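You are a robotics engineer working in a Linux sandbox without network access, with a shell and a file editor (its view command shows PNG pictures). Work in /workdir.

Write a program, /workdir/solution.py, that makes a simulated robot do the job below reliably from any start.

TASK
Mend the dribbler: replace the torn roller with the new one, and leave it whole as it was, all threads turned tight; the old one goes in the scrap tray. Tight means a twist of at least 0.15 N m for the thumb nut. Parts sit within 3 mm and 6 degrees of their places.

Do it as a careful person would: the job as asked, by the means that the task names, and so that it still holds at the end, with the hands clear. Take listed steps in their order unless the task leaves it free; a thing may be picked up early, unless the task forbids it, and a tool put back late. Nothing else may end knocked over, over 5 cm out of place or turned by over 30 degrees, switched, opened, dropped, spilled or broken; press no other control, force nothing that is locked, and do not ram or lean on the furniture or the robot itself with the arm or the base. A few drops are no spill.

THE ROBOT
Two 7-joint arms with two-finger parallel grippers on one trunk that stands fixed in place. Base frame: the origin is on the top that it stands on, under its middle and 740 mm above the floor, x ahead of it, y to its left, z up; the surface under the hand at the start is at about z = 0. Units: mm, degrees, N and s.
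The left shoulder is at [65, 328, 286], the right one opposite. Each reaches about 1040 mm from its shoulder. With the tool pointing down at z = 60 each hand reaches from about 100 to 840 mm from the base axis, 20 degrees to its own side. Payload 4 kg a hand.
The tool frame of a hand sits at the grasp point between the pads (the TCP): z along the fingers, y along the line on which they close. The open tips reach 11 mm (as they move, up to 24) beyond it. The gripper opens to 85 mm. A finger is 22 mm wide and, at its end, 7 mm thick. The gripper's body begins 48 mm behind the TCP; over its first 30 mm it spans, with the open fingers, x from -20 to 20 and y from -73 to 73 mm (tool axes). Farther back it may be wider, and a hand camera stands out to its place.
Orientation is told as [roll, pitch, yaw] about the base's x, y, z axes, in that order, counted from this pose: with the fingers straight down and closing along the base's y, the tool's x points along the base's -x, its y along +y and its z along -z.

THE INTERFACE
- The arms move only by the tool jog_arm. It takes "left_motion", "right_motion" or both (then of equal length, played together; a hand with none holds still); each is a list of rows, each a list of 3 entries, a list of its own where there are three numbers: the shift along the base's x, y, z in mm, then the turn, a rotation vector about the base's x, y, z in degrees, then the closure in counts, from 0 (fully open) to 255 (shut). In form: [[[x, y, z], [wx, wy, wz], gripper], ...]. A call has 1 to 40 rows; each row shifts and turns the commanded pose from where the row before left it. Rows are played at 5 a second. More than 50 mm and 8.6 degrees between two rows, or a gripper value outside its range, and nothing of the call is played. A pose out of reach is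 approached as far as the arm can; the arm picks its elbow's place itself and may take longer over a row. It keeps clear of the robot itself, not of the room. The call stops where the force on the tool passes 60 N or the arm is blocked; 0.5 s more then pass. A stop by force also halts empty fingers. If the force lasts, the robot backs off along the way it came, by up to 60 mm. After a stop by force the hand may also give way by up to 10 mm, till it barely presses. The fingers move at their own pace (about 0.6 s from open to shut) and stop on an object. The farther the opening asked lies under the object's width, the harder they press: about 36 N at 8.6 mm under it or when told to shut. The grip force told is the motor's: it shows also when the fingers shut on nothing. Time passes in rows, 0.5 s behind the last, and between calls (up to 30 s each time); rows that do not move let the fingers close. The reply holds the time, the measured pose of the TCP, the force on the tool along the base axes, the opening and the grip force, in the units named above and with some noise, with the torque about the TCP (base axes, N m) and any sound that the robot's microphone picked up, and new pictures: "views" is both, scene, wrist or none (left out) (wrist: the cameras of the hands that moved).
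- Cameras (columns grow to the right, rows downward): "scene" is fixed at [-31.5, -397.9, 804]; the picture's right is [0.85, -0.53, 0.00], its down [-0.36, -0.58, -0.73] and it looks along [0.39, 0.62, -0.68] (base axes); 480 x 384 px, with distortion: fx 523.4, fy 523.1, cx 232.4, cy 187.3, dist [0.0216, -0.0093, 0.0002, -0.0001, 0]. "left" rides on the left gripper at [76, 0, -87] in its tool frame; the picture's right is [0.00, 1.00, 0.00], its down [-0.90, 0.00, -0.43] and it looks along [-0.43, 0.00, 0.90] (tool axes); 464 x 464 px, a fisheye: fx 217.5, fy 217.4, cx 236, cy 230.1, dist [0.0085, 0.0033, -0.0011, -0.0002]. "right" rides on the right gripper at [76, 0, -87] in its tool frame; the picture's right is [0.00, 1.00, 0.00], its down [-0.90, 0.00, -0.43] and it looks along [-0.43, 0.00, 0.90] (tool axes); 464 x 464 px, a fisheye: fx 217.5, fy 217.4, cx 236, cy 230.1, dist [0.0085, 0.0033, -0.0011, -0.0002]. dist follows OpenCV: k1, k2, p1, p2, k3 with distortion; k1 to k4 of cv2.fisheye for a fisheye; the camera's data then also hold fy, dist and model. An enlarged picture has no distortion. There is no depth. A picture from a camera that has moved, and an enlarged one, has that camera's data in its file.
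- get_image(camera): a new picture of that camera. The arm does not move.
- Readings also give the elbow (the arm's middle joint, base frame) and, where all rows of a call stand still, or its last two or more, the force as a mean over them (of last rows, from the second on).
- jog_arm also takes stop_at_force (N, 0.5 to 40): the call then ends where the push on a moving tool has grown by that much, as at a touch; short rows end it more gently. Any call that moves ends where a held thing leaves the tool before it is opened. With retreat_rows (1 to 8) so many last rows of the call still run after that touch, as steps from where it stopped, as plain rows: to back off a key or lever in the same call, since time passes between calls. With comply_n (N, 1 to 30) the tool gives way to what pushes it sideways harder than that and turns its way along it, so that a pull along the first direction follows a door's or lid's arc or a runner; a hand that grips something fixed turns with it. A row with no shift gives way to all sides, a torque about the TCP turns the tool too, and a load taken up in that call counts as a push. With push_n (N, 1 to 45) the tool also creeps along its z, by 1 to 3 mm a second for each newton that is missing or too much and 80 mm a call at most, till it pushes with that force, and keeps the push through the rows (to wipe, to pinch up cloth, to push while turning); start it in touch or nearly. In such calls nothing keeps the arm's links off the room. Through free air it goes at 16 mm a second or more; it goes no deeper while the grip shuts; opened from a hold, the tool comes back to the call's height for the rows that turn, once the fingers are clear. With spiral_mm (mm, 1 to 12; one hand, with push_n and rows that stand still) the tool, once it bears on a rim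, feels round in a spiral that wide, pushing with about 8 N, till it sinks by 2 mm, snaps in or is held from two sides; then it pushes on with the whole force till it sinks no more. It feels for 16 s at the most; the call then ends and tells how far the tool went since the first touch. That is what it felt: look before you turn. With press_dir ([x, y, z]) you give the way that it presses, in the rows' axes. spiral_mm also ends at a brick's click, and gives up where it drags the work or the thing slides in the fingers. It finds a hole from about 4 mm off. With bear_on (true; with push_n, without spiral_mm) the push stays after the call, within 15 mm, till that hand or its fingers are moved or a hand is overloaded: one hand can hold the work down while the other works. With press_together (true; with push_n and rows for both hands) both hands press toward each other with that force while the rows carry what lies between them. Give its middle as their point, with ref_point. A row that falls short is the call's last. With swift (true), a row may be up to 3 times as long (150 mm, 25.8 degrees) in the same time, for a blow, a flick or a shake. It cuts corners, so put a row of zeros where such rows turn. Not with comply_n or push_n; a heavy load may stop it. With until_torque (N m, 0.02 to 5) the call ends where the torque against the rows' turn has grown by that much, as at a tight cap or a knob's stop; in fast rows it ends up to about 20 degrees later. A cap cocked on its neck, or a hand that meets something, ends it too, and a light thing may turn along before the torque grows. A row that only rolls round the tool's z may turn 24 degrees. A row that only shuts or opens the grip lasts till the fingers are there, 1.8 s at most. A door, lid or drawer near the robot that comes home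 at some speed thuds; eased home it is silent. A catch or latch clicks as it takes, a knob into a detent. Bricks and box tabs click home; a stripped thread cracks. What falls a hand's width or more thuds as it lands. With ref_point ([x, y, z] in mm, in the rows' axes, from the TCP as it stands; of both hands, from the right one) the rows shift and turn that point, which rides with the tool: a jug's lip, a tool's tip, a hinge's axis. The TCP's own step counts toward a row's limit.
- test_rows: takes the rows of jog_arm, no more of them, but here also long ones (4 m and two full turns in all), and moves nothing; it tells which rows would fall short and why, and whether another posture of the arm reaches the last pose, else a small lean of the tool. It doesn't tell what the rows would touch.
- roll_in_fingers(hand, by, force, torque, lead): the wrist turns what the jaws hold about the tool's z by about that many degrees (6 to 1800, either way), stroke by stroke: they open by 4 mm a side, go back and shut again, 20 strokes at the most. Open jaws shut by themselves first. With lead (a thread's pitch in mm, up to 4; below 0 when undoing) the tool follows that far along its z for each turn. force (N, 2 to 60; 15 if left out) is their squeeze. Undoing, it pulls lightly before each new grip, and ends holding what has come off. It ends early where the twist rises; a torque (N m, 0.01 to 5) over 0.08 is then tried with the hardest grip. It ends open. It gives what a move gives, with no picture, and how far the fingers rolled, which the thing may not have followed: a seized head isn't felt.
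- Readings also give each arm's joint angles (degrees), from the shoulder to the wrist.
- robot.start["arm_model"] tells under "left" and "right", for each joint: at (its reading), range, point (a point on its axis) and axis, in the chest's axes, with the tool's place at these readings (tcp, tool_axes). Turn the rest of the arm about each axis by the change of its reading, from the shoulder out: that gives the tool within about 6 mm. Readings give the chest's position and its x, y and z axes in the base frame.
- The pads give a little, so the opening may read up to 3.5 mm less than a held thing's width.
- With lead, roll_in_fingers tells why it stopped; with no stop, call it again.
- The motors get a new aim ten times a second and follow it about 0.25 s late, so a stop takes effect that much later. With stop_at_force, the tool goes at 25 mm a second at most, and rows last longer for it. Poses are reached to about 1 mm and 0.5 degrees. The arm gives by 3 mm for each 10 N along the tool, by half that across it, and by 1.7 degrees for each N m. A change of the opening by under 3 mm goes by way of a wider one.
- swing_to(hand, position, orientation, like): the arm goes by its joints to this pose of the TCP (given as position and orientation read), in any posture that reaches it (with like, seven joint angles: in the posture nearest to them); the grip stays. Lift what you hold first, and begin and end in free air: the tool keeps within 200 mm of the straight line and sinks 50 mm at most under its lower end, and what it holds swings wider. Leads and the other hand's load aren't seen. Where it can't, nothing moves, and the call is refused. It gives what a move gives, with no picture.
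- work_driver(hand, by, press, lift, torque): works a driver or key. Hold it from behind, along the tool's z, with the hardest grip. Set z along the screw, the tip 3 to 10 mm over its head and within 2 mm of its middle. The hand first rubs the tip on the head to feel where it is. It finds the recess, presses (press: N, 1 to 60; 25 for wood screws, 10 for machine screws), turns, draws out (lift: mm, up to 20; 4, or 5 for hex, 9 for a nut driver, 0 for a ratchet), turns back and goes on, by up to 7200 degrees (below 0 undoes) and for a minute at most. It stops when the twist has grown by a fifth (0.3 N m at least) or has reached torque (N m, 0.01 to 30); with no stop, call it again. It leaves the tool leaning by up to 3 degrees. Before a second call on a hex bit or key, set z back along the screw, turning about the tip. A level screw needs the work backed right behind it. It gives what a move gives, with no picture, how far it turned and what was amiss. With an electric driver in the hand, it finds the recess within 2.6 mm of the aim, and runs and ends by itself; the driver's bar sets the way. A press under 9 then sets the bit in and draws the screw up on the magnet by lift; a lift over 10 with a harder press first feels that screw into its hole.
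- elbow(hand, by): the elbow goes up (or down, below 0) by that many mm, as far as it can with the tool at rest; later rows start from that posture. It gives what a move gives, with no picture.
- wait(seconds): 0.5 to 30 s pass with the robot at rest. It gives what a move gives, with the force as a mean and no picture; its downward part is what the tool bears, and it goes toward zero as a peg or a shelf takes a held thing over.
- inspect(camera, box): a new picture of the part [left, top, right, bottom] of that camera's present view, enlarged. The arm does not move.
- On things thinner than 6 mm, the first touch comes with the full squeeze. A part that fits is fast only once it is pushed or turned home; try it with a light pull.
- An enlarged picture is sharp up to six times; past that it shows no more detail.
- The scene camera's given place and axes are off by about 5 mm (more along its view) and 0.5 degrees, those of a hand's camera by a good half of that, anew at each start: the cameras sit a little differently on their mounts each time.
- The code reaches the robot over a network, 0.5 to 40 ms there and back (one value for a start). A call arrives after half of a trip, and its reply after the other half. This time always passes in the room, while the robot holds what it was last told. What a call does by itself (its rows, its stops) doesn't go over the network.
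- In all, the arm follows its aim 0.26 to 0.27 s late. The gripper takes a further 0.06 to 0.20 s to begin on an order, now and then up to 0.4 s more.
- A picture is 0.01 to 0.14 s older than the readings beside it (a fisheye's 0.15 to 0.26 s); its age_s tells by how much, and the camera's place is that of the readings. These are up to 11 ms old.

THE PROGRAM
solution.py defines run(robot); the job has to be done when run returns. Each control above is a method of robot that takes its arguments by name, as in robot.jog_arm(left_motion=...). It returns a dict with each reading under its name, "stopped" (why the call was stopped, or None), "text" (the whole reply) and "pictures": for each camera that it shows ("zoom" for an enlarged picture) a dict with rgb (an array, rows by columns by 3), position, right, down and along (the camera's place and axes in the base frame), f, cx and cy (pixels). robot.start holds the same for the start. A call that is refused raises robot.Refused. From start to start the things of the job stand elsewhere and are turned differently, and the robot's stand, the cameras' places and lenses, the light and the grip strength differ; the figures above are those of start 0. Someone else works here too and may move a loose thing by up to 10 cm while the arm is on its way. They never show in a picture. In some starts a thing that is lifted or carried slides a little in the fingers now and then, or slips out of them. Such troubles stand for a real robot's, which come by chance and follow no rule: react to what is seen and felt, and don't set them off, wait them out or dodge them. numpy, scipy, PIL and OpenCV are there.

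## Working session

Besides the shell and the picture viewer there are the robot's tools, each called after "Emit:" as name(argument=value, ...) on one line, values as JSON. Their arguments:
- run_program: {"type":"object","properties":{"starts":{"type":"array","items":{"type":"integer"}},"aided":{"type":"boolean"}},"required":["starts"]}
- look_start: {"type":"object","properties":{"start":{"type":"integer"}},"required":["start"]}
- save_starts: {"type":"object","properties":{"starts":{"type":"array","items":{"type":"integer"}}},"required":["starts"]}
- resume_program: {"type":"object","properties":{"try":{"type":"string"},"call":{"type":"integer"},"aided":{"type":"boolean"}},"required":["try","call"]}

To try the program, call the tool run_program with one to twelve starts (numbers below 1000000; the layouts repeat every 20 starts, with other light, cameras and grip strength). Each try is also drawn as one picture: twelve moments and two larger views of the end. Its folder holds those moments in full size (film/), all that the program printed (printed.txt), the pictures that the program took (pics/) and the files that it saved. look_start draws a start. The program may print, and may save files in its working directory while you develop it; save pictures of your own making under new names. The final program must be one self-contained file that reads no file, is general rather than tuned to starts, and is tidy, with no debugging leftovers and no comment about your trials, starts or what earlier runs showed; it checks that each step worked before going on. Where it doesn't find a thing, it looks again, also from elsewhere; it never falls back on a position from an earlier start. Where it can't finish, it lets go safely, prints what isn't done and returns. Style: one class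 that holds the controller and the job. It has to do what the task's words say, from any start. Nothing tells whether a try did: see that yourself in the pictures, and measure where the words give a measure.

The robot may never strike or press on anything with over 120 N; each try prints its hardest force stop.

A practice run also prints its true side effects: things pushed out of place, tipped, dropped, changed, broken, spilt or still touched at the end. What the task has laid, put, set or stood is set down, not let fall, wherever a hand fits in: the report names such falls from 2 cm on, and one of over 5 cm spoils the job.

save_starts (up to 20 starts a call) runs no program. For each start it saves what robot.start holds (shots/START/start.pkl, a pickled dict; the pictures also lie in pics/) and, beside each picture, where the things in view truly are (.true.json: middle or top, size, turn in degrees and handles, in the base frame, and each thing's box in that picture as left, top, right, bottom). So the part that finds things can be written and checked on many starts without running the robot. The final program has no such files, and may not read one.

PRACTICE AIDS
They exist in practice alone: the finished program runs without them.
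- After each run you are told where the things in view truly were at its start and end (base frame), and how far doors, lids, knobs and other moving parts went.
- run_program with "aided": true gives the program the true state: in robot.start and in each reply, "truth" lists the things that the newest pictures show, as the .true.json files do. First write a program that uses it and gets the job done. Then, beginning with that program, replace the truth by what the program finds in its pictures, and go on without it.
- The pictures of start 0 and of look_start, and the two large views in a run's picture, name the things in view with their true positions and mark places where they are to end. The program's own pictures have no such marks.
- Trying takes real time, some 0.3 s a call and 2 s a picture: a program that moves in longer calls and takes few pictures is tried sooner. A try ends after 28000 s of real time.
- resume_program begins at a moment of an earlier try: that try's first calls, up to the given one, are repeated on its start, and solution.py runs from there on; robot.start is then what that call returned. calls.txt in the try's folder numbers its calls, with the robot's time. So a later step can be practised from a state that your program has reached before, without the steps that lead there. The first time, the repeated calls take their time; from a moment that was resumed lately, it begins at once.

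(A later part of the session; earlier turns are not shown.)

Emit:
run_program(starts=[6,5,8,9,10,12,13,14,15,16,17,19], aided=true)

```text
start 6: the program ran to its end; ended at 692 s after 332 calls; force stops 0; side effects: none; picture: runs/019_start6/film.png
truly, at the start (base frame, mm): new roller middle [426.0, 25.0, 15.0], turned 8.0 degrees; bearing bridge middle [360.0, 100.0, 58.0], turned -90.0 degrees; thumb nut middle [372.0, 146.0, 62.0], turned -90.0 degrees; thumb nut middle [372.0, 54.0, 62.0], turned -90.0 degrees; torn roller middle [349.0, 100.0, 40.0], turned -90.0 degrees; scrap top [445.0, -135.0, 4.0], turned -90.0 degrees; scrap tray middle [445.0, -135.0, 15.0], turned -90.0 degrees; roller rest middle [300.0, -90.0, 6.0], turned -90.0 degrees; leaflet middle [608.0, 244.0, 133.0], turned -84.0 degrees
truly, at the end (base frame, mm): new roller middle [426.0, 25.0, 15.0], turned 8.0 degrees; bearing bridge middle [210.0, 150.0, 13.0], turned -90.0 degrees; thumb nut middle [461.0, 110.0, 7.0], turned 156.0 degrees; thumb nut middle [249.0, 50.0, 7.0], turned -83.0 degrees; torn roller middle [414.0, -66.0, 35.0], turned -89.0 degrees; scrap top [445.0, -135.0, 4.0], turned -90.0 degrees; scrap tray middle [445.0, -135.0, 15.0], turned -90.0 degrees; roller rest middle [300.0, -90.0, 6.0], turned -90.0 degrees; leaflet middle [608.0, 244.0, 133.0], turned -84.0 degrees
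[0 t=0] DROPS {('bridge', 2): 6, ('torn roller', 1): 10}
[147 t=317] INJECTED drop of torn roller row 13 of 19
[149 t=322] Trying again: the torn roller slipped out of the fingers.
[166 t=350] Trying again: the torn roller is not where it was.
[186 t=392] Trying again: the torn roller has moved.
[207 t=437] Trying again: the torn roller has moved.
[228 t=481] Trying again: the torn roller has moved.
[249 t=524] Trying again: the torn roller has moved.
[266 t=556] Trying again: the torn roller is not where it was.
[282 t=587] Trying again: the torn roller is not where it was.
[306 t=640] Trying again: the torn roller is not to be seen.
[330 t=690] Trying again: the torn roller is not to be seen.
[330 t=690] Stopped: the step failed every time. Not done: put the torn roller in the scrap tray; seat the new roller; put the bridge back; screw the first nut tight; screw the second nut tight.
[332 t=692] end

start 5: the program ran to its end; ended at 456 s after 262 calls; force stops 0; side effects: none; picture: runs/019_start5/film.png
truly, at the start (base frame, mm): new roller middle [380.0, -40.0, 9.0], turned -10.0 degrees; bearing bridge middle [360.0, 100.0, 58.0], turned -90.0 degrees; thumb nut middle [372.0, 146.0, 62.0], turned -90.0 degrees; thumb nut middle [372.0, 54.0, 62.0], turned -90.0 degrees; torn roller middle [349.0, 100.0, 40.0], turned -90.0 degrees; scrap top [445.0, -135.0, 4.0], turned -90.0 degrees; scrap tray middle [445.0, -135.0, 15.0], turned -90.0 degrees; roller rest middle [300.0, -90.0, 6.0], turned -90.0 degrees; leaflet middle [522.0, 305.0, 133.0], turned -95.0 degrees
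truly, at the end (base frame, mm): new roller middle [380.0, -40.0, 9.0], turned -10.0 degrees; bearing bridge middle [291.0, 114.0, 16.0], turned -88.0 degrees; thumb nut middle [234.0, 133.0, 7.0], turned -18.0 degrees; thumb nut middle [244.0, 48.0, 7.0], turned -84.0 degrees; torn roller middle [349.0, 100.0, 40.0], turned -90.0 degrees; scrap top [445.0, -135.0, 4.0], turned -90.0 degrees; roller rest middle [300.0, -90.0, 6.0], turned -90.0 degrees; leaflet middle [522.0, 305.0, 133.0], turned -95.0 degrees; scrap tray middle [445.0, -135.0, 15.0], turned -90.0 degrees
[0 t=0] DROPS {('bridge', 1): 2, ('new roller', 1): -5}
[127 t=279] INJECTED drop of bridge row 4 of 16
[129 t=285] Trying again: the bridge slipped out of the fingers.
[142 t=301] Trying again: the bridge has moved.
[156 t=320] Trying again: the bridge has moved.
[172 t=341] Trying again: the bridge has moved.
[186 t=359] Trying again: the bridge has moved.
[201 t=377] Trying again: the bridge has moved.
[215 t=396] Trying again: the bridge has moved.
[229 t=414] Trying again: the bridge has moved.
[245 t=434] Trying again: the bridge has moved.
[260 t=454] Trying again: the bridge has moved.
[260 t=454] Stopped: the step failed every time. Not done: take the bridge off; put the torn roller in the scrap tray; seat the new roller; put the bridge back; screw the first nut tight; screw the second nut tight.
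[262 t=456] end

start 8: the program ran to its end; ended at 812 s after 420 calls; force stops 0; side effects: dr scrap was pushed out of place; picture: runs/019_start8/film.png
truly, at the start (base frame, mm): new roller middle [428.0, 157.0, 9.0], turned -68.0 degrees; bearing bridge middle [360.0, 100.0, 58.0], turned -90.0 degrees; thumb nut middle [372.0, 146.0, 62.0], turned -90.0 degrees; thumb nut middle [372.0, 54.0, 62.0], turned -90.0 degrees; torn roller middle [349.0, 100.0, 40.0], turned -90.0 degrees; scrap top [445.0, -135.0, 4.0], turned -90.0 degrees; roller rest middle [300.0, -90.0, 6.0], turned -90.0 degrees; scrap tray middle [445.0, -135.0, 15.0], turned -90.0 degrees; leaflet middle [625.0, 126.0, 133.0], turned -89.0 degrees
truly, at the end (base frame, mm): new roller middle [349.0, 100.0, 40.0], turned -90.0 degrees; bearing bridge middle [359.0, 100.0, 58.0], turned -90.0 degrees; thumb nut middle [372.0, 146.0, 62.0], turned -117.0 degrees; thumb nut middle [372.0, 54.0, 62.0], turned -119.0 degrees; torn roller middle [478.0, -212.0, 13.0], turned 90.0 degrees; scrap top [478.0, -211.0, 4.0], turned -90.0 degrees; leaflet middle [625.0, 126.0, 133.0], turned -89.0 degrees; roller rest middle [300.0, -90.0, 6.0], turned -90.0 degrees; scrap tray middle [478.0, -211.0, 15.0], turned -90.0 degrees
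[0 t=0] DROPS {('torn roller', 1): 8, ('new roller', 1): 2}
[143 t=306] INJECTED drop of torn roller row 11 of 19
[148 t=314] Trying again: the scrap tray has moved.
[164 t=344] Trying again: the torn roller did not lie as it should in the fingers.
[214 t=426] INJECTED drop of new roller row 5 of 10
[216 t=430] Trying again: the new roller slipped out of the fingers.
[418 t=810] The dribbler is mended.
[420 t=812] end

start 9: the program ran to its end; ended at 816 s after 393 calls; force stops 0; side effects: none; picture: runs/019_start9/film.png
truly, at the start (base frame, mm): new roller middle [207.0, 133.0, 9.0], turned 114.0 degrees; bearing bridge middle [360.0, 100.0, 58.0], turned -90.0 degrees; thumb nut middle [372.0, 146.0, 62.0], turned -90.0 degrees; thumb nut middle [372.0, 54.0, 62.0], turned -90.0 degrees; scrap top [445.0, -135.0, 4.0], turned -90.0 degrees; scrap tray middle [445.0, -135.0, 15.0], turned -90.0 degrees; leaflet middle [535.0, 278.0, 133.0], turned -91.0 degrees; roller rest middle [300.0, -90.0, 6.0], turned -90.0 degrees
truly, at the end (base frame, mm): new roller middle [349.0, 100.0, 40.0], turned -90.0 degrees; bearing bridge middle [360.0, 99.0, 58.0], turned -89.0 degrees; thumb nut middle [372.0, 146.0, 62.0], turned -111.0 degrees; thumb nut middle [372.0, 54.0, 62.0], turned -143.0 degrees; scrap top [445.0, -135.0, 4.0], turned -90.0 degrees; leaflet middle [535.0, 278.0, 133.0], turned -91.0 degrees; roller rest middle [300.0, -90.0, 6.0], turned -90.0 degrees; scrap tray middle [445.0, -135.0, 15.0], turned -90.0 degrees
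[0 t=0] DROPS {('thumb nut', 1): 8, ('thumb nut', 3): 4}
[59 t=131] INJECTED drop of thumb nut row 11 of 12
[61 t=138] Trying again: the thumb nut slipped out of the fingers.
[123 t=278] INJECTED drop of thumb nut row 7 of 12
[125 t=283] Trying again: the thumb nut slipped out of the fingers.
[391 t=813] The dribbler is mended.
[393 t=816] end

start 10: the program ran to its end; ended at 719 s after 350 calls; force stops 0; side effects: none; picture: runs/019_start10/film.png
truly, at the start (base frame, mm): new roller middle [320.0, 86.0, 18.0], turned 84.0 degrees; bearing bridge middle [360.0, 100.0, 58.0], turned -90.0 degrees; thumb nut middle [372.0, 146.0, 62.0], turned -90.0 degrees; thumb nut middle [372.0, 54.0, 62.0], turned -90.0 degrees; torn roller middle [349.0, 100.0, 40.0], turned -90.0 degrees; scrap top [445.0, -135.0, 4.0], turned -90.0 degrees; leaflet middle [534.0, 278.0, 133.0], turned -87.0 degrees; roller rest middle [300.0, -90.0, 6.0], turned -90.0 degrees; scrap tray middle [445.0, -135.0, 15.0], turned -90.0 degrees
truly, at the end (base frame, mm): new roller middle [349.0, 101.0, 40.0], turned -90.0 degrees; bearing bridge middle [360.0, 100.0, 58.0], turned -91.0 degrees; thumb nut middle [372.0, 146.0, 62.0], turned -114.0 degrees; thumb nut middle [372.0, 54.0, 62.0], turned -125.0 degrees; torn roller middle [444.0, -133.0, 13.0], turned -88.0 degrees; scrap top [445.0, -135.0, 4.0], turned -90.0 degrees; leaflet middle [534.0, 278.0, 133.0], turned -87.0 degrees; roller rest middle [300.0, -90.0, 6.0], turned -90.0 degrees; scrap tray middle [445.0, -135.0, 15.0], turned -90.0 degrees
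[0 t=0] DROPS {('torn roller', 1): -2, ('thumb nut', 2): 8}
[104 t=249] INJECTED drop of thumb nut row 11 of 12
[106 t=256] Trying again: the thumb nut slipped out of the fingers.
[139 t=304] INJECTED drop of torn roller row 17 of 19
[141 t=310] Trying again: the torn roller slipped out of the fingers.
[348 t=716] The dribbler is mended.
[350 t=719] end

start 12: the program ran to its end; ended at 805 s after 416 calls; force stops 0; side effects: none; picture: runs/019_start12/film.png
truly, at the start (base frame, mm): new roller middle [493.0, -121.0, 9.0], turned 166.0 degrees; bearing bridge middle [361.0, -134.0, 58.0], turned -45.0 degrees; thumb nut middle [337.0, -93.0, 62.0], turned -45.0 degrees; thumb nut middle [402.0, -158.0, 62.0], turned -45.0 degrees; torn roller middle [353.0, -142.0, 40.0], turned -45.0 degrees; scrap top [587.0, -240.0, 4.0], turned -45.0 degrees; leaflet middle [468.0, 117.0, 133.0], turned -44.0 degrees; roller rest middle [453.0, -311.0, 6.0], turned -45.0 degrees; scrap tray middle [587.0, -240.0, 15.0], turned -45.0 degrees
truly, at the end (base frame, mm): new roller middle [353.0, -142.0, 40.0], turned -45.0 degrees; bearing bridge middle [360.0, -134.0, 58.0], turned -45.0 degrees; thumb nut middle [337.0, -93.0, 62.0], turned -78.0 degrees; thumb nut middle [402.0, -158.0, 62.0], turned 173.0 degrees; torn roller middle [586.0, -242.0, 13.0], turned -45.0 degrees; scrap top [587.0, -240.0, 4.0], turned -45.0 degrees; leaflet middle [468.0, 117.0, 133.0], turned -44.0 degrees; roller rest middle [453.0, -311.0, 6.0], turned -45.0 degrees; scrap tray middle [587.0, -240.0, 15.0], turned -45.0 degrees
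[0 t=0] DROPS {('bridge', 2): -5, ('new roller', 1): 2}
[171 t=358] INJECTED drop of new roller row 4 of 22
[173 t=362] Trying again: the new roller slipped out of the fingers.
[186 t=385] Trying again: the new roller has moved.
[234 t=462] INJECTED drop of bridge row 14 of 19
[236 t=468] Trying again: the bridge slipped out of the fingers.
[414 t=802] The dribbler is mended.
[416 t=805] end

start 13: the program ran to its end; ended at 747 s after 371 calls; force stops 0; side effects: none; picture: runs/019_start13/film.png
truly, at the start (base frame, mm): new roller middle [326.0, -30.0, 9.0], turned -179.0 degrees; bearing bridge middle [360.0, 100.0, 58.0], turned -90.0 degrees; thumb nut middle [372.0, 146.0, 62.0], turned -90.0 degrees; thumb nut middle [372.0, 54.0, 62.0], turned -90.0 degrees; torn roller middle [349.0, 100.0, 40.0], turned -90.0 degrees; scrap top [445.0, -135.0, 4.0], turned -90.0 degrees; leaflet middle [585.0, 185.0, 133.0], turned -85.0 degrees; scrap tray middle [445.0, -135.0, 15.0], turned -90.0 degrees; roller rest middle [300.0, -90.0, 6.0], turned -90.0 degrees
truly, at the end (base frame, mm): new roller middle [349.0, 101.0, 40.0], turned -90.0 degrees; bearing bridge middle [361.0, 100.0, 58.0], turned -90.0 degrees; thumb nut middle [372.0, 146.0, 62.0], turned -115.0 degrees; thumb nut middle [372.0, 54.0, 62.0], turned -125.0 degrees; torn roller middle [447.0, -135.0, 13.0], turned -90.0 degrees; scrap top [445.0, -135.0, 4.0], turned -90.0 degrees; leaflet middle [585.0, 185.0, 133.0], turned -85.0 degrees; roller rest middle [300.0, -90.0, 6.0], turned -90.0 degrees; scrap tray middle [445.0, -135.0, 15.0], turned -90.0 degrees
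[0 t=0] DROPS {('bridge', 2): 8, ('thumb nut', 1): 10}
[59 t=134] INJECTED drop of thumb nut row 11 of 12
[61 t=142] Trying again: the thumb nut slipped out of the fingers.
[194 t=397] INJECTED drop of bridge row 10 of 16
[196 t=402] Trying again: the bridge slipped out of the fingers.
[369 t=744] The dribbler is mended.
[371 t=747] end

start 14: the program ran to its end; ended at 1472 s after 739 calls; force stops 0; side effects: none; picture: runs/019_start14/film.png
truly, at the start (base frame, mm): new roller middle [200.0, -131.0, 9.0], turned -42.0 degrees; bearing bridge middle [360.0, 100.0, 58.0], turned -90.0 degrees; thumb nut middle [372.0, 146.0, 62.0], turned -90.0 degrees; thumb nut middle [372.0, 54.0, 62.0], turned -90.0 degrees; scrap top [445.0, -135.0, 4.0], turned -90.0 degrees; scrap tray middle [445.0, -135.0, 15.0], turned -90.0 degrees; leaflet middle [534.0, 188.0, 133.0], turned -80.0 degrees; roller rest middle [300.0, -90.0, 6.0], turned -90.0 degrees
truly, at the end (base frame, mm): new roller middle [349.0, 100.0, 40.0], turned -90.0 degrees; bearing bridge middle [360.0, 101.0, 58.0], turned -90.0 degrees; thumb nut middle [372.0, 146.0, 62.0], turned 113.0 degrees; thumb nut middle [372.0, 54.0, 62.0], turned -126.0 degrees; torn roller middle [445.0, -134.0, 13.0], turned -90.0 degrees; scrap top [445.0, -135.0, 4.0], turned -90.0 degrees; leaflet middle [534.0, 188.0, 133.0], turned -80.0 degrees; roller rest middle [300.0, -90.0, 6.0], turned -90.0 degrees; scrap tray middle [445.0, -135.0, 15.0], turned -90.0 degrees
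[0 t=0] DROPS {('torn roller', 1): 4, ('new roller', 1): -2}
[150 t=328] INJECTED drop of torn roller row 7 of 19
[152 t=332] Trying again: the torn roller slipped out of the fingers.
[199 t=413] Trying again: the torn roller is not to be seen.
[242 t=493] Trying again: the torn roller is not to be seen.
[274 t=560] Trying again: the torn roller is not to be seen.
[306 t=629] Trying again: the torn roller is not to be seen.
[341 t=700] Trying again: the torn roller is not to be seen.
[386 t=791] Trying again: the torn roller is not to be seen.
[428 t=873] Trying again: the torn roller is not to be seen.
[472 t=953] Trying again: the torn roller is not to be seen.
[527 t=1050] INJECTED drop of new roller row 17 of 19
[529 t=1057] Trying again: the new roller slipped out of the fingers.
[737 t=1469] The dribbler is mended.
[739 t=1472] end

start 15: the program ran to its end; ended at 912 s after 461 calls; force stops 1, the hardest at 71 N; side effects: none; picture: runs/019_start15/film.png
truly, at the start (base frame, mm): new roller middle [179.0, 10.0, 9.0], turned -148.0 degrees; bearing bridge middle [360.0, 100.0, 58.0], turned -90.0 degrees; thumb nut middle [372.0, 146.0, 62.0], turned -90.0 degrees; thumb nut middle [372.0, 54.0, 62.0], turned -90.0 degrees; torn roller middle [349.0, 100.0, 40.0], turned -90.0 degrees; scrap top [445.0, -135.0, 4.0], turned -90.0 degrees; scrap tray middle [445.0, -135.0, 15.0], turned -90.0 degrees; leaflet middle [578.0, 297.0, 133.0], turned -89.0 degrees; roller rest middle [300.0, -90.0, 6.0], turned -90.0 degrees
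truly, at the end (base frame, mm): new roller middle [349.0, 101.0, 40.0], turned -90.0 degrees; bearing bridge middle [360.0, 101.0, 58.0], turned -90.0 degrees; thumb nut middle [372.0, 146.0, 62.0], turned -118.0 degrees; thumb nut middle [372.0, 54.0, 62.0], turned 142.0 degrees; torn roller middle [444.0, -136.0, 13.0], turned -90.0 degrees; scrap top [445.0, -135.0, 4.0], turned -90.0 degrees; leaflet middle [578.0, 297.0, 133.0], turned -89.0 degrees; roller rest middle [300.0, -90.0, 6.0], turned -90.0 degrees; scrap tray middle [445.0, -135.0, 15.0], turned -90.0 degrees
[0 t=0] DROPS {('thumb nut', 3): 3, ('new roller', 1): 3}
[180 t=374] INJECTED drop of new roller row 6 of 15
[182 t=378] Trying again: the new roller slipped out of the fingers.
[264 t=494] INJECTED drop of thumb nut row 5 of 10
[266 t=498] Trying again: the thumb nut slipped out of the fingers.
[279 t=517] Trying again: the thumb nut has moved.
[312 t=587] Trying again: the hand did not get to [400.  50. 330.].
[459 t=909] The dribbler is mended.
[461 t=912] end

start 16: the program ran to its end; ended at 445 s after 203 calls; force stops 0; side effects: none; picture: runs/019_start16/film.png
truly, at the start (base frame, mm): new roller middle [395.0, -17.0, 9.0], turned -176.0 degrees; bearing bridge middle [360.0, 100.0, 58.0], turned -90.0 degrees; thumb nut middle [372.0, 146.0, 62.0], turned -90.0 degrees; thumb nut middle [372.0, 54.0, 62.0], turned -90.0 degrees; torn roller middle [349.0, 100.0, 40.0], turned -90.0 degrees; scrap top [445.0, -135.0, 4.0], turned -90.0 degrees; scrap tray middle [445.0, -135.0, 15.0], turned -90.0 degrees; leaflet middle [621.0, 119.0, 133.0], turned -90.0 degrees; roller rest middle [300.0, -90.0, 6.0], turned -90.0 degrees
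truly, at the end (base frame, mm): new roller middle [395.0, -17.0, 9.0], turned -176.0 degrees; bearing bridge middle [360.0, 100.0, 58.0], turned -90.0 degrees; thumb nut middle [372.0, 146.0, 62.0], turned -90.0 degrees; thumb nut middle [347.0, 72.0, 62.0], turned -153.0 degrees; torn roller middle [349.0, 100.0, 40.0], turned -90.0 degrees; scrap top [445.0, -135.0, 4.0], turned -90.0 degrees; roller rest middle [300.0, -90.0, 6.0], turned -90.0 degrees; scrap tray middle [445.0, -135.0, 15.0], turned -90.0 degrees; leaflet middle [621.0, 119.0, 133.0], turned -90.0 degrees
[0 t=0] DROPS {('torn roller', 1): 8, ('thumb nut', 4): 8}
[61 t=137] Trying again: the thumb nut slipped out of the fingers.
[78 t=172] Trying again: the fingers did not get the thumb nut.
[91 t=205] Trying again: the thumb nut has moved.
[106 t=235] Trying again: the fingers did not get the thumb nut.
[122 t=273] Trying again: the fingers did not get the thumb nut.
[137 t=303] Trying again: the fingers did not get the thumb nut.
[154 t=335] Trying again: the fingers did not get the thumb nut.
[169 t=373] Trying again: the fingers did not get the thumb nut.
[185 t=411] Trying again: the fingers did not get the thumb nut.
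[201 t=443] Trying again: the fingers did not get the thumb nut.
[201 t=443] Stopped: the step failed every time. Not done: take the first nut off; take the second nut off; take the bridge off; put the torn roller in the scrap tray; seat the new roller; put the bridge back; screw the first nut tight; screw the second nut tight.
[203 t=445] end

start 17: the program ran to its end; ended at 720 s after 372 calls; force stops 0; side effects: none; picture: runs/019_start17/film.png
truly, at the start (base frame, mm): new roller middle [395.0, 148.0, 9.0], turned -101.0 degrees; bearing bridge middle [310.0, 50.0, 58.0], turned -90.0 degrees; thumb nut middle [322.0, 96.0, 62.0], turned -90.0 degrees; thumb nut middle [322.0, 4.0, 62.0], turned -90.0 degrees; scrap top [395.0, -185.0, 4.0], turned -90.0 degrees; leaflet middle [543.0, 123.0, 133.0], turned -91.0 degrees; scrap tray middle [395.0, -185.0, 15.0], turned -90.0 degrees; roller rest middle [250.0, -140.0, 6.0], turned -90.0 degrees
truly, at the end (base frame, mm): new roller middle [299.0, 51.0, 40.0], turned -90.0 degrees; bearing bridge middle [310.0, 50.0, 58.0], turned -90.0 degrees; thumb nut middle [322.0, 96.0, 62.0], turned -114.0 degrees; thumb nut middle [322.0, 4.0, 62.0], turned -151.0 degrees; torn roller middle [393.0, -184.0, 13.0], turned -90.0 degrees; scrap top [395.0, -185.0, 4.0], turned -90.0 degrees; leaflet middle [543.0, 123.0, 133.0], turned -91.0 degrees; roller rest middle [250.0, -140.0, 6.0], turned -90.0 degrees; scrap tray middle [395.0, -185.0, 15.0], turned -90.0 degrees
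[0 t=0] DROPS {('bridge', 1): 10, ('bridge', 2): 4}
[129 t=276] INJECTED drop of bridge row 12 of 13
[131 t=283] Trying again: the bridge slipped out of the fingers.
[196 t=380] INJECTED drop of bridge row 6 of 12
[198 t=384] Trying again: the bridge slipped out of the fingers.
[370 t=717] The dribbler is mended.
[372 t=720] end

start 19: the program ran to its end; ended at 856 s after 433 calls; force stops 0; side effects: none; picture: runs/019_start19/film.png
truly, at the start (base frame, mm): new roller middle [335.0, 178.0, 18.0], turned 162.0 degrees; bearing bridge middle [360.0, 100.0, 58.0], turned -90.0 degrees; thumb nut middle [372.0, 146.0, 62.0], turned -90.0 degrees; thumb nut middle [372.0, 54.0, 62.0], turned -90.0 degrees; torn roller middle [349.0, 100.0, 40.0], turned -90.0 degrees; scrap top [445.0, -135.0, 4.0], turned -90.0 degrees; leaflet middle [549.0, 276.0, 133.0], turned -80.0 degrees; roller rest middle [300.0, -90.0, 6.0], turned -90.0 degrees; scrap tray middle [445.0, -135.0, 15.0], turned -90.0 degrees
truly, at the end (base frame, mm): new roller middle [349.0, 100.0, 40.0], turned -90.0 degrees; bearing bridge middle [359.0, 100.0, 58.0], turned -90.0 degrees; thumb nut middle [372.0, 146.0, 62.0], turned -117.0 degrees; thumb nut middle [372.0, 54.0, 62.0], turned -125.0 degrees; torn roller middle [446.0, -133.0, 13.0], turned -90.0 degrees; scrap top [445.0, -135.0, 4.0], turned -90.0 degrees; leaflet middle [549.0, 276.0, 133.0], turned -80.0 degrees; roller rest middle [300.0, -90.0, 6.0], turned -90.0 degrees; scrap tray middle [445.0, -135.0, 15.0], turned -90.0 degrees
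[0 t=0] DROPS {('bridge', 2): -2, ('new roller', 1): 6}
[167 t=348] INJECTED drop of new roller row 10 of 19
[169 t=353] Trying again: the new roller slipped out of the fingers.
[239 t=477] Trying again: the bridge slipped out of the fingers.
[256 t=504] INJECTED drop of bridge row 13 of 15
[258 t=510] Trying again: the bridge slipped out of the fingers.
[431 t=854] The dribbler is mended.
[433 t=856] end
```

```bash
cd /workdir && awk '/#55 /,/#107 /' runs/019_start16/log.txt | cut -c1-220 | grep -v "change_to"
```

```text
  #55 122 1r  [371.5, 53.9, 87.0] [0.2, 0.1, -8.4] F [-3.9, 1.0, 0.6] M [0.01, 0.13, 0.02] w 23.4 j7 78.5 ez 525 
  #56 126 16r  [372.4, 53.8, 86.5] [0.1, 0.1, 111.0] F [-0.4, 0.3, -0.4] M [0.04, 0.02, -0.02] w 31.0 j7 -78.1 ez 537 
  #57 127 1r  [372.3, 53.8, 87.4] [0.1, 0.1, 111.0] F [-0.24, -0.19, -0.07] M [0.0, 0.04, -0.01] w 23.2 j7 -78.1 ez 539 
  #58 131 13r  [372.1, 54.4, 88.1] [0.2, 0.2, -8.8] F [0.2, -1.2, 2.5] M [-0.01, 0.0, 0.0] w 23.2 j7 76.8 ez 518 
  #59 132 4r  [371.5, 54.1, 91.9] [0.1, 0.2, -8.9] F [-0.09, 0.32, -0.33] M [-0.03, -0.01, 0.04] w 23.2 j7 76.9 ez 518 
  #60 133 1r  [371.3, 53.9, 88.1] [0.2, 0.1, -8.9] F [0.5, 0.4, 2.1] M [0.02, -0.05, -0.03] w 23.2 j7 76.6 ez 521 
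 > park
  > free_place
   = [460.   50.   27.5] [ 0.    0.   -8.74]
  > carry [460.   50.   27.5] [ 0.    0.   -8.74]
   #61 137 10r  [419.0, 50.5, 100.7] [0.0, 0.3, -9.0] F [0.2, -0.3, -0.5] M [0.05, 0.05, 0.01] w 0.2 j7 84.5 ez 508 stopped in row 8 (right hand): the held thing left the tool; the commanded pose is now the measured one
 !! Trying again: the thumb nut slipped out of the fingers.
 > find thumb nut [360.14  99.86   0.  ] [ 0.    0.   -0.04]
  > survey 40 -50 0
   #62 138 2r  [417.3, 51.6, 121.6] [0.1, 0.2, -8.9] F [0.2, 0.2, -0.2] M [-0.01, -0.01, -0.05] w 0.2 j7 85.4 ez 520 
   #63 140 6r  [398.8, 51.8, 331.9] [0.4, -0.1, -0.2] F [-0.4, 0.1, 1.1] M [0.03, 0.01, 0.01] w 84.7 j7 101.7 ez 592 
   #64 143 0r {'hand': 'right', 'by': 300} [398.8, 52.1, 331.4] [0.2, 0.0, 0.1] F [-0.6, -0.7, 0.0] M [0.02, 0.03, 0.01] w 84.7 j7 126.7 ez 654 
      >> right hand out of reach, approached as far as the arm can: row 1
   #65 get_image {'camera': 'right'}
  > spot_part . thumb nut [360.14  99.86   0.  ] [ 0.    0.   -0.04]
   = [349.92  75.69   0.  ] [  0.     0.   153.43]
  = [349.92  75.69   0.  ] [  0.     0.   153.43]
 > pick_up thumb nut [349.92  75.69   0.  ] [  0.     0.   153.43]
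  > plan_grasp thumb nut [349.92  75.69   0.  ] [  0.     0.   153.43] None
   = [349.92  75.69  27.5 ] [  0.   0. -90.] 36
  > locate thumb nut . [349.92  75.69 107.5 ] [  0.   0. -90.]
   #66 147 13r  [405.4, 74.6, 119.4] [0.1, 0.2, -89.8] F [-0.8, -0.3, 0.6] M [0.02, 0.02, 0.0] w 36.2 j7 45.9 ez 607 
   #67 148 2r  [405.5, 74.5, 119.6] [0.1, 0.2, -89.7] F [-0.3, -0.05, -0.02] M [0.0, 0.0, -0.02] w 36.2 j7 46.0 ez 606 
   #68 inspect {'camera': 'right', 'box': [120, 183, 218, 282]}
   #69 149 3r  [348.6, 75.5, 119.4] [0.1, 0.2, -89.8] F [0.2, 0.3, 0.1] M [0.03, -0.04, 0.02] w 36.2 j7 40.7 ez 626 
   #70 150 2r  [348.8, 75.5, 119.3] [0.0, 0.2, -89.8] F [-0.09, -0.15, 0.29] M [0.0, 0.0, 0.0] w 36.2 j7 40.8 ez 623 
   #71 inspect {'camera': 'right', 'box': [182, 184, 282, 285]}
      fit [ -1.84  -3.63 -15.78  -0.     0.   -28.57] 0.0
      fit [ 2.49 -2.66  1.69  0.    0.01 13.61] 0.02
      fit [ 3.49 -0.31  0.44 -0.01  0.    2.01] 0.05
      fit [-0.13  0.07  0.37 -0.01 -0.   -8.6 ] 0.05
      fit [ -0.02  -9.53 -27.91  -0.01   0.01  20.66] 0.0
      fit [ -2.21 -13.57 -12.41   0.03  -0.05   5.69] 0.06
      fit [ -0.47  -9.08  -9.01  -0.01   0.01 -19.76] 0.07
      fit [ 5.9   9.26 28.74 -0.04  0.04 15.33] 0.05
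      fit [  1.07  -5.13  -6.05   0.01   0.01 -13.43] 0.08
      fit [ 3.   -2.2  -2.32  0.    0.    4.85] 0.05
      fit [-1.94 -5.26 -0.72  0.01  0.03  7.31] 0.13
      fit [ 0.08  2.53  6.7  -0.05  0.   14.19] 0.15
      fit [ 1.38  4.09 11.86  0.05 -0.01 11.22] 0.14
      fit [-0.04 -1.52 -1.57 -0.02  0.07 -7.67] 0.12
      fit [-0.87 -3.58 -8.15  0.03  0.06  2.05] 0.1
      fit [  0.08  -0.94   4.91   0.13   0.2  -30.72] 0.54
      fit [-6.17  2.27  5.03  0.27  0.07 35.59] 0.56
      fit [  6.12   2.34   8.09  -0.09  -0.01 -12.55] 0.12
      fit [ -0.02   1.72   2.56   0.62   0.12 -22.84] 0.54
      fit [ 0.14  0.51  0.19 -1.52  0.44 -5.09] 0.7
      fit [ 1.07  1.58 -6.17  0.97  0.2  -6.92] 0.51
      fit [ 0.11  4.02  3.77 -0.06  0.12 -8.76] 0.14
      fit [  5.92  14.99  20.02   0.03  -0.3  -25.49] 0.17
      fit [  0.02  -0.06  -0.47   1.02   0.07 -10.44] 0.51
      fit [  0.19  -0.92  -2.55  -1.96   0.37 -11.06] 0.69
      fit [ 3.52  6.4   0.81  0.   -0.09 49.8 ] 0.04
      fit [-0.53 -6.54  1.33  0.01  0.06 44.13] 0.07
      fit [ 1.41 13.52 -1.26  0.   -0.09 51.67] 0.04
      fit [ -3.59  -8.45 -12.44  -0.01   0.03  -3.46] 0.09
      fit [  0.07 -27.46 -35.02  -0.06   0.09  42.22] 0.07
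      fit [ 9.89 11.73 47.68  0.03 -0.05 61.96] 0.02
      fit [-0.32 -4.42  7.11  0.03 -0.25  2.27] 0.08
      fit [ 32.85  57.79 148.     0.25  -1.38  15.98] 0.12
      fit [ -2.89 -10.62 -11.19   0.     0.03   8.77] 0.1
      fit [ -0.95 -19.07 -20.99   0.01  -0.02  12.26] 0.07
      fit [ 30.75  43.34 123.56  -0.4    0.74 -14.46] 0.2
      fit [  0.93  -2.82   6.07   0.03  -0.06 -21.74] 0.07
      fit [ 26.09  41.33 113.51   0.12  -0.17   4.74] 0.07
      fit [-2.57 -4.27 -4.7  -0.16  0.59 -5.87] 0.23
      fit [  2.15   4.03   3.8   -0.22   1.17 -16.25] 0.19
      fit [ 2.61 -4.23  0.6   0.01 -0.   -4.52] 0.01
      fit [ -8.61 -19.1  -44.78   0.03  -0.04 -41.27] 0.07
      fit [-7.1   0.04  0.09  0.   -0.    0.48] 0.01
      fit [-1.09 -6.98 -4.84  0.02 -0.05 -3.87] 0.1
      fit [ 1.71 -0.98 -6.1   0.03 -0.07 -6.5 ] 0.09
      fit [-1.72 -2.8   0.73  0.02  0.   -0.07] 0.01
      fit [-1.26  3.82 -0.54  0.02  0.   -1.09] 0.02
      fit [ 2.83 -4.66  0.54 -0.   -0.   -0.41] 0.01
      fit [ 2.04  4.53 -1.21 -0.   -0.   60.54] 0.03
      fit [ -3.36 -21.54   6.08  -0.11   0.03 -14.27] 0.04
      fit [ 1.29  4.67 -4.51  0.02  0.02 16.03] 0.03
      fit [ 2.11  2.26 -0.18  0.02  0.01 12.54] 0.02
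      fit [ 2.95 -2.65  0.08  0.    0.   -0.65] 0.0
      fit [ -2.22 -12.31 -42.27   0.03   0.07  35.85] 0.08
      fit [ -1.54   0.65 -40.23  -0.01  -0.02  21.54] 0.05
      fit [ -1.34 -10.5  -11.7    0.01  -0.03  39.27] 0.09
      fit [-0.84 -4.45  1.02 -0.03 -0.08  9.94] 0.13
      fit [ 1.09 -4.5   4.54  0.    0.   43.09] 0.09
      fit [0.21 1.08 1.8  0.05 0.13 0.27] 0.11
      fit [ 4.29  4.43  8.01 -0.01 -0.03 -8.52] 0.13
      fit [ 0.28 -4.21 -1.45  0.03 -0.29  3.21] 0.08
      fit [ 1.78 -6.48 -2.44  0.02 -0.11  5.27] 0.1
      fit [ 0.72 -1.64  7.04  0.01 -0.1   5.93] 0.08
      fit [ -5.89 -12.5  -23.24   0.01  -0.02   6.06] 0.1
      fit [  1.56 -11.8   -6.93  -0.07   0.2   15.65] 0.08
      fit [  6.32   5.15  16.34  -0.04   0.07 -22.55] 0.07
      fit [  4.42  -1.18   1.82   0.01  -0.02 -23.6 ] 0.06
      fit [  1.43  -2.77   3.87   0.03  -0.05 -21.78] 0.06
      fit [ 2.66  1.03 10.67  0.03 -0.21 -6.11] 0.07
      fit [ 4.24  2.04  1.65  0.01 -0.08 -1.62] 0.06
      fit [ -8.22 -23.49 -54.13   0.04  -0.06 -38.28] 0.09
      fit [  1.97 -22.98 -21.76  -0.05   0.06 -43.55] 0.1
      fit [ -8.02 -15.7  -45.74   0.01  -0.01 -37.54] 0.06
      fit [-10.25 -17.8  -33.36   0.05  -0.08  23.63] 0.12
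      fit [ -3.84 -12.96 -17.06  -0.04   0.08  20.71] 0.11
      fit [-0.5   8.29 26.25  0.03 -0.01 -4.88] 0.05
      fit [ -0.6    7.72  17.04   0.06  -0.   -12.8 ] 0.04
      fit [-3.15  6.96  9.82 -0.09 -0.1  84.11] 0.1
      fit [ 0.92 -2.17  2.7   0.   -0.08 10.43] 0.06
      fit [ 2.22  4.27 -0.6  -0.    0.03 -2.4 ] 0.04
      fit [-1.67 -2.1  10.46  0.    0.   -0.09] 0.02
      fit [ 2.28 12.39 38.35 -0.04 -0.05 43.31] 0.06
      fit [ 4.13 12.39 -2.24  0.    0.    2.17] 0.01
      fit [-0.71 -2.42  2.63 -0.09 -0.45 -0.94] 0.09
      fit [-4.32 -3.61  0.02  0.07  0.25 -2.36] 0.11
   = [346.77  72.7   69.22] [   1.2    -0.72 -176.08]
      TRUTH thumb nut [372.0, 146.0, 62.0] -90.0 0
      TRUTH thumb nut [347.0, 72.0, 62.0] -153.0 180
  > plan_grasp thumb nut [346.77  72.7   69.22] [   1.2    -0.72 -176.08] None
   = [346.67  68.85  82.24] [  0. -25.  90.] 36
  #72 165 24r  [347.6, 38.6, 148.3] [0.0, -25.1, 90.1] F [-0.3, -0.2, -0.4] M [0.0, -0.01, -0.01] w 36.2 j7 -76.5 ez 657 
  #73 166 2r  [346.8, 50.9, 123.4] [0.0, -25.0, 90.2] F [-0.5, -0.5, 0.1] M [-0.02, 0.04, 0.01] w 36.2 j7 -72.9 ez 645 
  #74 167 2r  [346.9, 50.8, 123.2] [0.0, -25.0, 90.2] F [0.11, 0.2, -0.03] M [0.01, 0.02, 0.01] w 36.2 j7 -72.8 ez 645 
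  #75 inspect {'camera': 'right', 'box': [190, 185, 280, 275]}
     fit [-0.29 -0.21  0.    0.   -0.    7.35] 0.83
  > take thumb nut [346.77  72.7   69.22] [   1.2    -0.72 -176.08] [346.67  68.85  82.24] [  0. -25.  90.]
   #76 170 9r {'stop_at_force': 4} [347.9, 66.8, 87.3] [-0.1, -25.0, 90.1] F [1.3, -0.1, 0.4] M [0.0, -0.03, 0.0] w 36.2 j7 -66.9 ez 624 stopped in row 9 (right hand): the force on the tool changed by as much as was aske
   #77 171 1r  [347.5, 66.8, 87.4] [-0.1, -25.0, 90.1] F [0.94, -0.28, 0.51] M [0.0, -0.04, -0.03] w 36.2 j7 -66.9 ez 620 
   #78 172 2r  [348.0, 54.0, 114.5] [0.0, -25.1, 90.2] F [0.2, -0.7, 0.2] M [0.0, 0.0, 0.0] w 36.2 j7 -71.1 ez 639 
 !! Trying again: the fingers did not get the thumb nut.
 > find thumb nut [360.14  99.86   0.  ] [ 0.    0.   -0.04]
  > survey 40 -50 0
   #79 173 2r  [347.9, 54.0, 120.0] [0.0, -25.0, 90.2] F [0.5, -0.1, -1.5] M [-0.02, 0.04, 0.0] w 36.2 j7 -72.4 ez 642 
   #80 180 35r  [398.7, 51.1, 329.4] [0.1, 0.0, 0.1] F [0.1, 0.3, -0.1] M [0.01, -0.02, -0.01] w 85.0 j7 128.5 ez 656 
   #81 get_image {'camera': 'right'}
  > spot_part . thumb nut [360.14  99.86   0.  ] [ 0.    0.   -0.04]
   = [349.81  74.98   0.  ] [ 0.  0. 45.]
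  = [349.81  74.98   0.  ] [ 0.  0. 45.]
 > pick_up thumb nut [349.81  74.98   0.  ] [ 0.  0. 45.]
  > plan_grasp thumb nut [349.81  74.98   0.  ] [ 0.  0. 45.] None
   = [349.81  74.98  27.5 ] [  0.   0. -90.] 36
  > locate thumb nut . [349.81  74.98 107.5 ] [  0.   0. -90.]
   #82 185 13r  [403.2, 75.9, 118.2] [0.0, 0.1, -90.0] F [-0.3, 0.0, -0.2] M [-0.02, -0.04, -0.01] w 36.7 j7 46.9 ez 604 
   #83 186 2r  [403.1, 75.5, 118.5] [0.0, 0.1, -90.0] F [0.33, -0.14, -0.17] M [-0.01, 0.0, 0.0] w 36.7 j7 47.0 ez 608 
   #84 inspect {'camera': 'right', 'box': [120, 184, 221, 285]}
   #85 187 3r  [347.8, 74.7, 119.2] [0.1, 0.1, -90.0] F [-0.5, -0.2, 0.2] M [0.03, 0.03, -0.04] w 36.7 j7 42.1 ez 625 
   #86 188 2r  [348.1, 74.7, 119.0] [0.0, 0.1, -90.0] F [-0.23, -0.07, 0.06] M [0.01, 0.01, 0.0] w 36.7 j7 42.1 ez 623 
   #87 inspect {'camera': 'right', 'box': [181, 183, 284, 286]}
      fit [ -2.01 -15.31 -37.89   0.01  -0.01  -0.57] 0.08
      fit [ 4.49 30.8  74.92 -0.12  0.04 38.05] 0.06
      fit [ -5.59  -5.21 -10.22  -0.    -0.   -24.65] 0.0
      fit [-0.24 -2.88 -2.8  -0.01 -0.   -2.35] 0.07
      fit [-0.76 -2.74 -3.82  0.01 -0.01 13.04] 0.09
      fit [ -0.76   6.25  27.19  -0.05   0.04 -12.67] 0.1
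      fit [ 0.69 -3.54  4.26  0.02  0.    0.7 ] 0.16
      fit [ -5.31 -14.46 -34.8    0.01   0.01 -19.95] 0.02
      fit [ 1.67  5.49 20.61  0.12 -0.02 -0.91] 0.18
      fit [ 1.48  6.77 19.01  0.2   0.21 -1.34] 0.2
      fit [-1.98 -7.24 -1.34  0.1   0.02 -6.13] 0.15
      fit [ 3.97  5.08 13.15  0.    0.05 23.93] 0.18
      fit [ -4.49   1.49   9.74  -0.04  -0.   -17.24] 0.11
      fit [ 1.   -1.22 -1.42 -0.05 -0.04 35.47] 0.14
      fit [-0.43 -2.2  -8.14  0.11 -0.09 -4.69] 0.19
      fit [ 1.98  0.82 -1.65 -0.05  0.08 -8.22] 0.1
      fit [  5.49   6.17   7.25   0.48  -0.   -21.21] 0.62
      fit [ -3.85  -3.31  -1.72  -0.06   0.   -28.32] 0.12
      fit [  0.03  -0.34  -0.54   0.58  -0.15 -20.53] 0.63
      fit [ 0.11 -0.32 -1.07 -1.41  0.29  0.33] 0.8
      fit [  1.57   1.63  -7.28   0.45  -0.02 -42.91] 0.64
      fit [ 1.58  1.8  -3.04 -0.03 -0.02 -8.42] 0.06
      fit [-3.36 -3.52 -7.63  0.4  -0.16 -8.24] 0.67
      fit [  0.04   0.55   0.86   0.64  -0.12 -19.02] 0.6
      fit [ 0.15  0.29 -0.11 -1.32  0.29  1.57] 0.79
      fit [-11.23 -15.48 -40.77   0.    -0.   -24.97] 0.09
      fit [-25.9    6.62  -2.92  -0.02   0.06 -60.9 ] 0.1
      fit [-11.38 -14.84 -34.56  -0.01   0.   -24.24] 0.09
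      fit [-0.31 -1.66  0.35  0.03 -0.08 -7.19] 0.1
      fit [-3.52 -7.34  0.47  0.03 -0.1  -5.96] 0.1
      fit [-2.5  -5.63 -5.27 -0.01  0.    2.42] 0.01
      fit [ -6.68 -22.94 -28.01  -0.01   0.01 -15.1 ] 0.03
      fit [-14.9   -3.75 -32.74  -0.01   0.01 -55.07] 0.09
      fit [-0.91 -3.37 -1.41  0.01 -0.05 -6.75] 0.1
      fit [ -2.06 -25.33 -24.76   0.02  -0.04  22.02] 0.05
      fit [ 8.75 -6.16 -0.15  0.01  0.   -0.65] 0.01
      fit [10.89  8.11  0.52 -0.05 -0.09 94.85] 0.05
      fit [-0.18  1.31 -0.11  0.02  0.    1.52] 0.01
      fit [ 0.15  1.62 23.87 -0.02  0.07 -2.55] 0.08
      fit [-0.9  -0.    6.95  0.01 -0.05 -8.81] 0.07
      fit [ 5.27  5.82  0.45 -0.02 -0.09 65.69] 0.05
      fit [ 1.19 -6.99  0.05 -0.02 -0.02 10.39] 0.04
      fit [  3.15 -10.8  -38.19  -0.02  -0.04  33.51] 0.05
      fit [ 7.69 14.96 46.62  0.04 -0.05 53.01] 0.03
      fit [-2.21 -0.48  2.44  0.02 -0.07 -8.88] 0.07
      fit [-2.63  7.67  1.91 -0.   -0.12 25.78] 0.06
      fit [ 0.12 -0.05  6.26 -0.01 -0.11 24.72] 0.07
      fit [-4.23  3.38  2.33 -0.01 -0.11 26.63] 0.06
      fit [ 2.3  -1.76  9.53  0.02 -0.06  0.61] 0.09
      fit [ -1.    -6.49 -10.78  -0.07  -0.15 -68.77] 0.09
      fit [ 5.16  2.41 33.95  0.03 -0.01 -6.44] 0.08
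      fit [-0.73 -1.38  2.64  0.02 -0.06 -3.78] 0.07
      fit [ 23.9   41.49 111.56   0.09  -0.17  25.2 ] 0.07
      fit [ -3.46 -10.48 -14.02   0.02  -0.13   0.3 ] 0.09
      fit [ -1.95 -21.45 -19.47  -0.04   0.15  15.04] 0.11
      fit [ 10.88 -30.05 -24.99  -0.19   0.05  55.59] 0.11
      fit [  0.78 -23.99 -19.48  -0.14   0.13   6.43] 0.1
      fit [-11.81 -25.22 -22.5   -0.03   0.03 -13.81] 0.08
      fit [ 2.98  5.49 22.4   0.4  -0.2  19.32] 0.22
      fit [-0.3  -0.03 10.29  0.11 -0.06 10.65] 0.18
      fit [-12.17 -19.36 -22.52  -0.12   0.09 -38.4 ] 0.13
      fit [  6.26 -24.77 -11.06   0.2    0.01  36.94] 0.18
      fit [-14.48 -16.67 -18.48   0.06  -0.06 -72.27] 0.12
      fit [ -4.7   15.24  29.06  -0.2   -0.1  -15.68] 0.27
      fit [-0.22  9.24 19.12  0.35  0.13 -5.96] 0.31
      fit [-10.78  11.16  28.94   0.08  -0.02 -50.42] 0.08
      fit [ -4.89  -0.05  13.46  -0.01  -0.01 -19.53] 0.06
      fit [ 5.45 -0.69 -2.34 -0.07 -0.1  83.1 ] 0.07
      fit [-2.02 -8.   -8.42 -0.01  0.05  6.08] 0.12
      fit [ -3.87 -25.82 -30.48  -0.1    0.19  31.98] 0.11
      fit [-9.02  9.57 10.16  0.   -0.01 48.78] 0.06
      fit [ 3.66  1.74 -6.74 -0.12 -0.26 44.29] 0.1
      fit [-13.26   3.85   6.65  -0.01   0.02  60.01] 0.04
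      fit [-2.27 -8.37 -9.31 -0.    0.05 10.64] 0.11
      fit [  3.15 -18.05  -8.43  -0.02   0.09  26.21] 0.08
      fit [-0.07 -9.62 -3.43 -0.01 -0.09 15.27] 0.1
      fit [-1.85 -8.51 -2.86  0.04  0.12 -9.62] 0.12
      fit [ 1.85  0.98  9.07 -0.   -0.11 23.52] 0.07
      fit [ -0.02   4.23  16.66  -0.06  -0.11 -12.66] 0.09
      fit [ 4.16  5.33 13.61 -0.04 -0.06  3.43] 0.13
      fit [ 3.68 -3.34  6.45  0.01 -0.01 17.28] 0.06
      fit [ 0.96 -9.84 -8.31  0.02 -0.05  1.61] 0.08
      fit [ 0.22 -1.05  2.33  0.01 -0.06 -3.73] 0.07
      fit [ 2.4  -0.77  9.76  0.01 -0.04 -0.41] 0.08
      fit [ -7.79 -24.04 -48.54  -0.    -0.     5.21] 0.09
   = [347.    73.14  70.18] [-0.78  0.56 24.12]
      TRUTH thumb nut [372.0, 146.0, 62.0] -90.0 0
      TRUTH thumb nut [347.0, 72.0, 62.0] -153.0 180
  > plan_grasp thumb nut [347.    73.14  70.18] [-0.78  0.56 24.12] None
   = [346.97  69.34  83.21] [  0. -25.  90.] 36
  #88 204 24r  [345.3, 41.6, 146.0] [0.0, -25.1, 89.8] F [-0.4, -0.2, 0.2] M [0.0, -0.01, 0.04] w 36.7 j7 -75.4 ez 654 
  #89 204 2r  [346.4, 51.9, 121.0] [0.1, -25.0, 89.9] F [-0.1, -0.5, -0.4] M [0.0, 0.0, -0.02] w 36.7 j7 -71.2 ez 638 
  #90 205 2r  [346.5, 51.9, 121.4] [0.0, -25.1, 89.9] F [0.15, -0.11, -0.19] M [-0.01, -0.03, 0.01] w 36.7 j7 -71.1 ez 635 
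  #91 inspect {'camera': 'right', 'box': [190, 186, 280, 276]}
     fit [-0.53 -2.51  0.    0.   -0.   -0.9 ] 0.91
 !! Trying again: the thumb nut has moved.
 > find thumb nut [360.14  99.86   0.  ] [ 0.    0.   -0.04]
  > survey 40 -50 0
   #92 213 35r  [400.1, 50.0, 328.4] [-0.1, -0.2, 0.1] F [0.1, -0.9, -0.1] M [0.03, -0.03, 0.05] w 84.7 j7 129.4 ez 657 
   #93 get_image {'camera': 'right'}
  > spot_part . thumb nut [360.14  99.86   0.  ] [ 0.    0.   -0.04]
   = [349.34  76.43   0.  ] [  0.   0. 180.]
  = [349.34  76.43   0.  ] [  0.   0. 180.]
 > pick_up thumb nut [349.34  76.43   0.  ] [  0.   0. 180.]
  > plan_grasp thumb nut [349.34  76.43   0.  ] [  0.   0. 180.] None
   = [349.34  76.43  27.5 ] [  0.   0. -90.] 36
  > locate thumb nut . [349.34  76.43 107.5 ] [  0.   0. -90.]
   #94 217 13r  [405.1, 75.9, 117.7] [-0.1, -0.2, -89.9] F [0.7, 0.4, 0.3] M [-0.03, 0.04, 0.02] w 35.8 j7 49.5 ez 602 
   #95 218 2r  [405.4, 75.9, 118.1] [-0.1, -0.2, -89.9] F [-0.11, 0.18, 0.14] M [0.02, 0.01, -0.02] w 35.8 j7 49.6 ez 602 
   #96 inspect {'camera': 'right', 'box': [121, 185, 216, 280]}
   #97 220 3r  [349.6, 76.7, 118.0] [0.0, -0.2, -89.9] F [1.0, 0.6, 0.1] M [-0.01, 0.05, 0.05] w 35.8 j7 44.6 ez 622 
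   #98 221 2r  [349.9, 76.8, 117.8] [-0.1, -0.2, -89.9] F [-0.28, -0.09, 0.23] M [0.02, -0.01, 0.0] w 35.8 j7 44.7 ez 622 
   #99 inspect {'camera': 'right', 'box': [184, 185, 280, 282]}
      fit [ -3.11 -10.31 -26.47   0.01  -0.01  -1.28] 0.12
      fit [  1.83  -7.16   3.1   -0.     0.01 -15.01] 0.04
      fit [ 4.68  0.67  0.12 -0.01  0.   -0.32] 0.04
      fit [ -0.83  -6.42 -15.47   0.02  -0.01  11.43] 0.13
      fit [ -0.61  -6.36 -18.95  -0.01  -0.01  -9.54] 0.09
      fit [-4.19  4.78 19.68 -0.05  0.05 40.26] 0.1
      fit [  6.03  -0.08   1.97  -0.01   0.02 -17.56] 0.05
      fit [ 4.46  6.96 31.26 -0.14  0.09 35.49] 0.14
      fit [ 0.21 -1.43  0.04 -0.28 -0.09  1.99] 0.2
      fit [-1.23 -3.71 -3.3   0.14 -0.01 -4.86] 0.19
      fit [ -3.09   0.08   6.23   0.15   0.03 -40.16] 0.1
      fit [ -0.07  -1.15   7.37  -0.01  -0.04 -46.38] 0.16
      fit [ 1.57  3.16  6.6  -0.12  0.04  4.91] 0.21
      fit [ 1.21  1.61  2.27 -0.05 -0.09  7.01] 0.17
      fit [ 2.23  3.13  4.22 -0.07  0.1   2.69] 0.12
      fit [  0.47  -1.9   -5.68   0.09  -0.04 -17.58] 0.15
      fit [ -2.01   1.91   4.4   -0.04  -0.17 -38.55] 0.15
      fit [ 7.86 -0.84  5.77  0.05 -0.1  12.63] 0.74
      fit [  0.01  -0.01  -0.01   0.21  -0.09 -18.6 ] 0.75
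      fit [ 0.06  0.32  0.07 -1.22  0.18 -0.53] 0.92
   = [346.96  73.04  69.84] [   1.12   -0.33 -167.91]
      TRUTH thumb nut [372.0, 146.0, 62.0] -90.0 0
      TRUTH thumb nut [347.0, 72.0, 62.0] -153.0 180
  > plan_grasp thumb nut [346.96  73.04  69.84] [   1.12   -0.33 -167.91] None
   = [346.94  69.21  82.87] [  0. -25.  90.] 36
  #100 229 24r  [348.2, 39.1, 145.4] [0.1, -25.0, 89.7] F [0.8, -0.4, -0.8] M [0.01, 0.02, -0.05] w 35.8 j7 -73.5 ez 646 
  #101 230 2r  [349.4, 51.5, 119.1] [0.1, -24.9, 89.8] F [-0.3, -0.4, 0.8] M [0.06, -0.04, 0.01] w 35.8 j7 -70.1 ez 628 
  #102 231 2r  [349.3, 51.6, 119.4] [0.1, -25.0, 89.7] F [-0.02, 0.03, 0.22] M [0.01, -0.03, 0.03] w 35.8 j7 -70.1 ez 635 
  #103 inspect {'camera': 'right', 'box': [193, 188, 283, 278]}
     fit [-0.45 -1.7   0.    0.   -0.    6.25] 0.87
  > take thumb nut [346.96  73.04  69.84] [   1.12   -0.33 -167.91] [346.94  69.21  82.87] [  0. -25.  90.]
   #104 234 9r {'stop_at_force': 4} [347.5, 66.7, 87.2] [0.0, -25.0, 89.7] F [0.1, -0.4, 0.9] M [0.02, -0.04, 0.0] w 35.8 j7 -65.6 ez 610 stopped in row 9 (right hand): the force on the tool changed by as much as was ask
   #105 234 1r  [347.5, 66.7, 87.2] [0.1, -25.0, 89.7] F [-0.48, -0.45, 1.14] M [0.03, -0.03, -0.02] w 35.8 j7 -65.6 ez 610 
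   #106 235 2r  [345.7, 52.3, 113.3] [0.1, -25.0, 89.7] F [-1.1, 0.6, -0.3] M [0.02, -0.01, 0.0] w 35.8 j7 -68.8 ez 630 
 !! Trying again: the fingers did not get the thumb nut.
 > find thumb nut [360.14  99.86   0.  ] [ 0.    0.   -0.04]
  > survey 40 -50 0
   #107 236 2r  [346.9, 52.3, 118.9] [0.0, -24.9, 89.8] F [0.5, -0.2, 0.8] M [0.03, 0.03, -0.05] w 35.8 j7 -70.0 ez 636 
```

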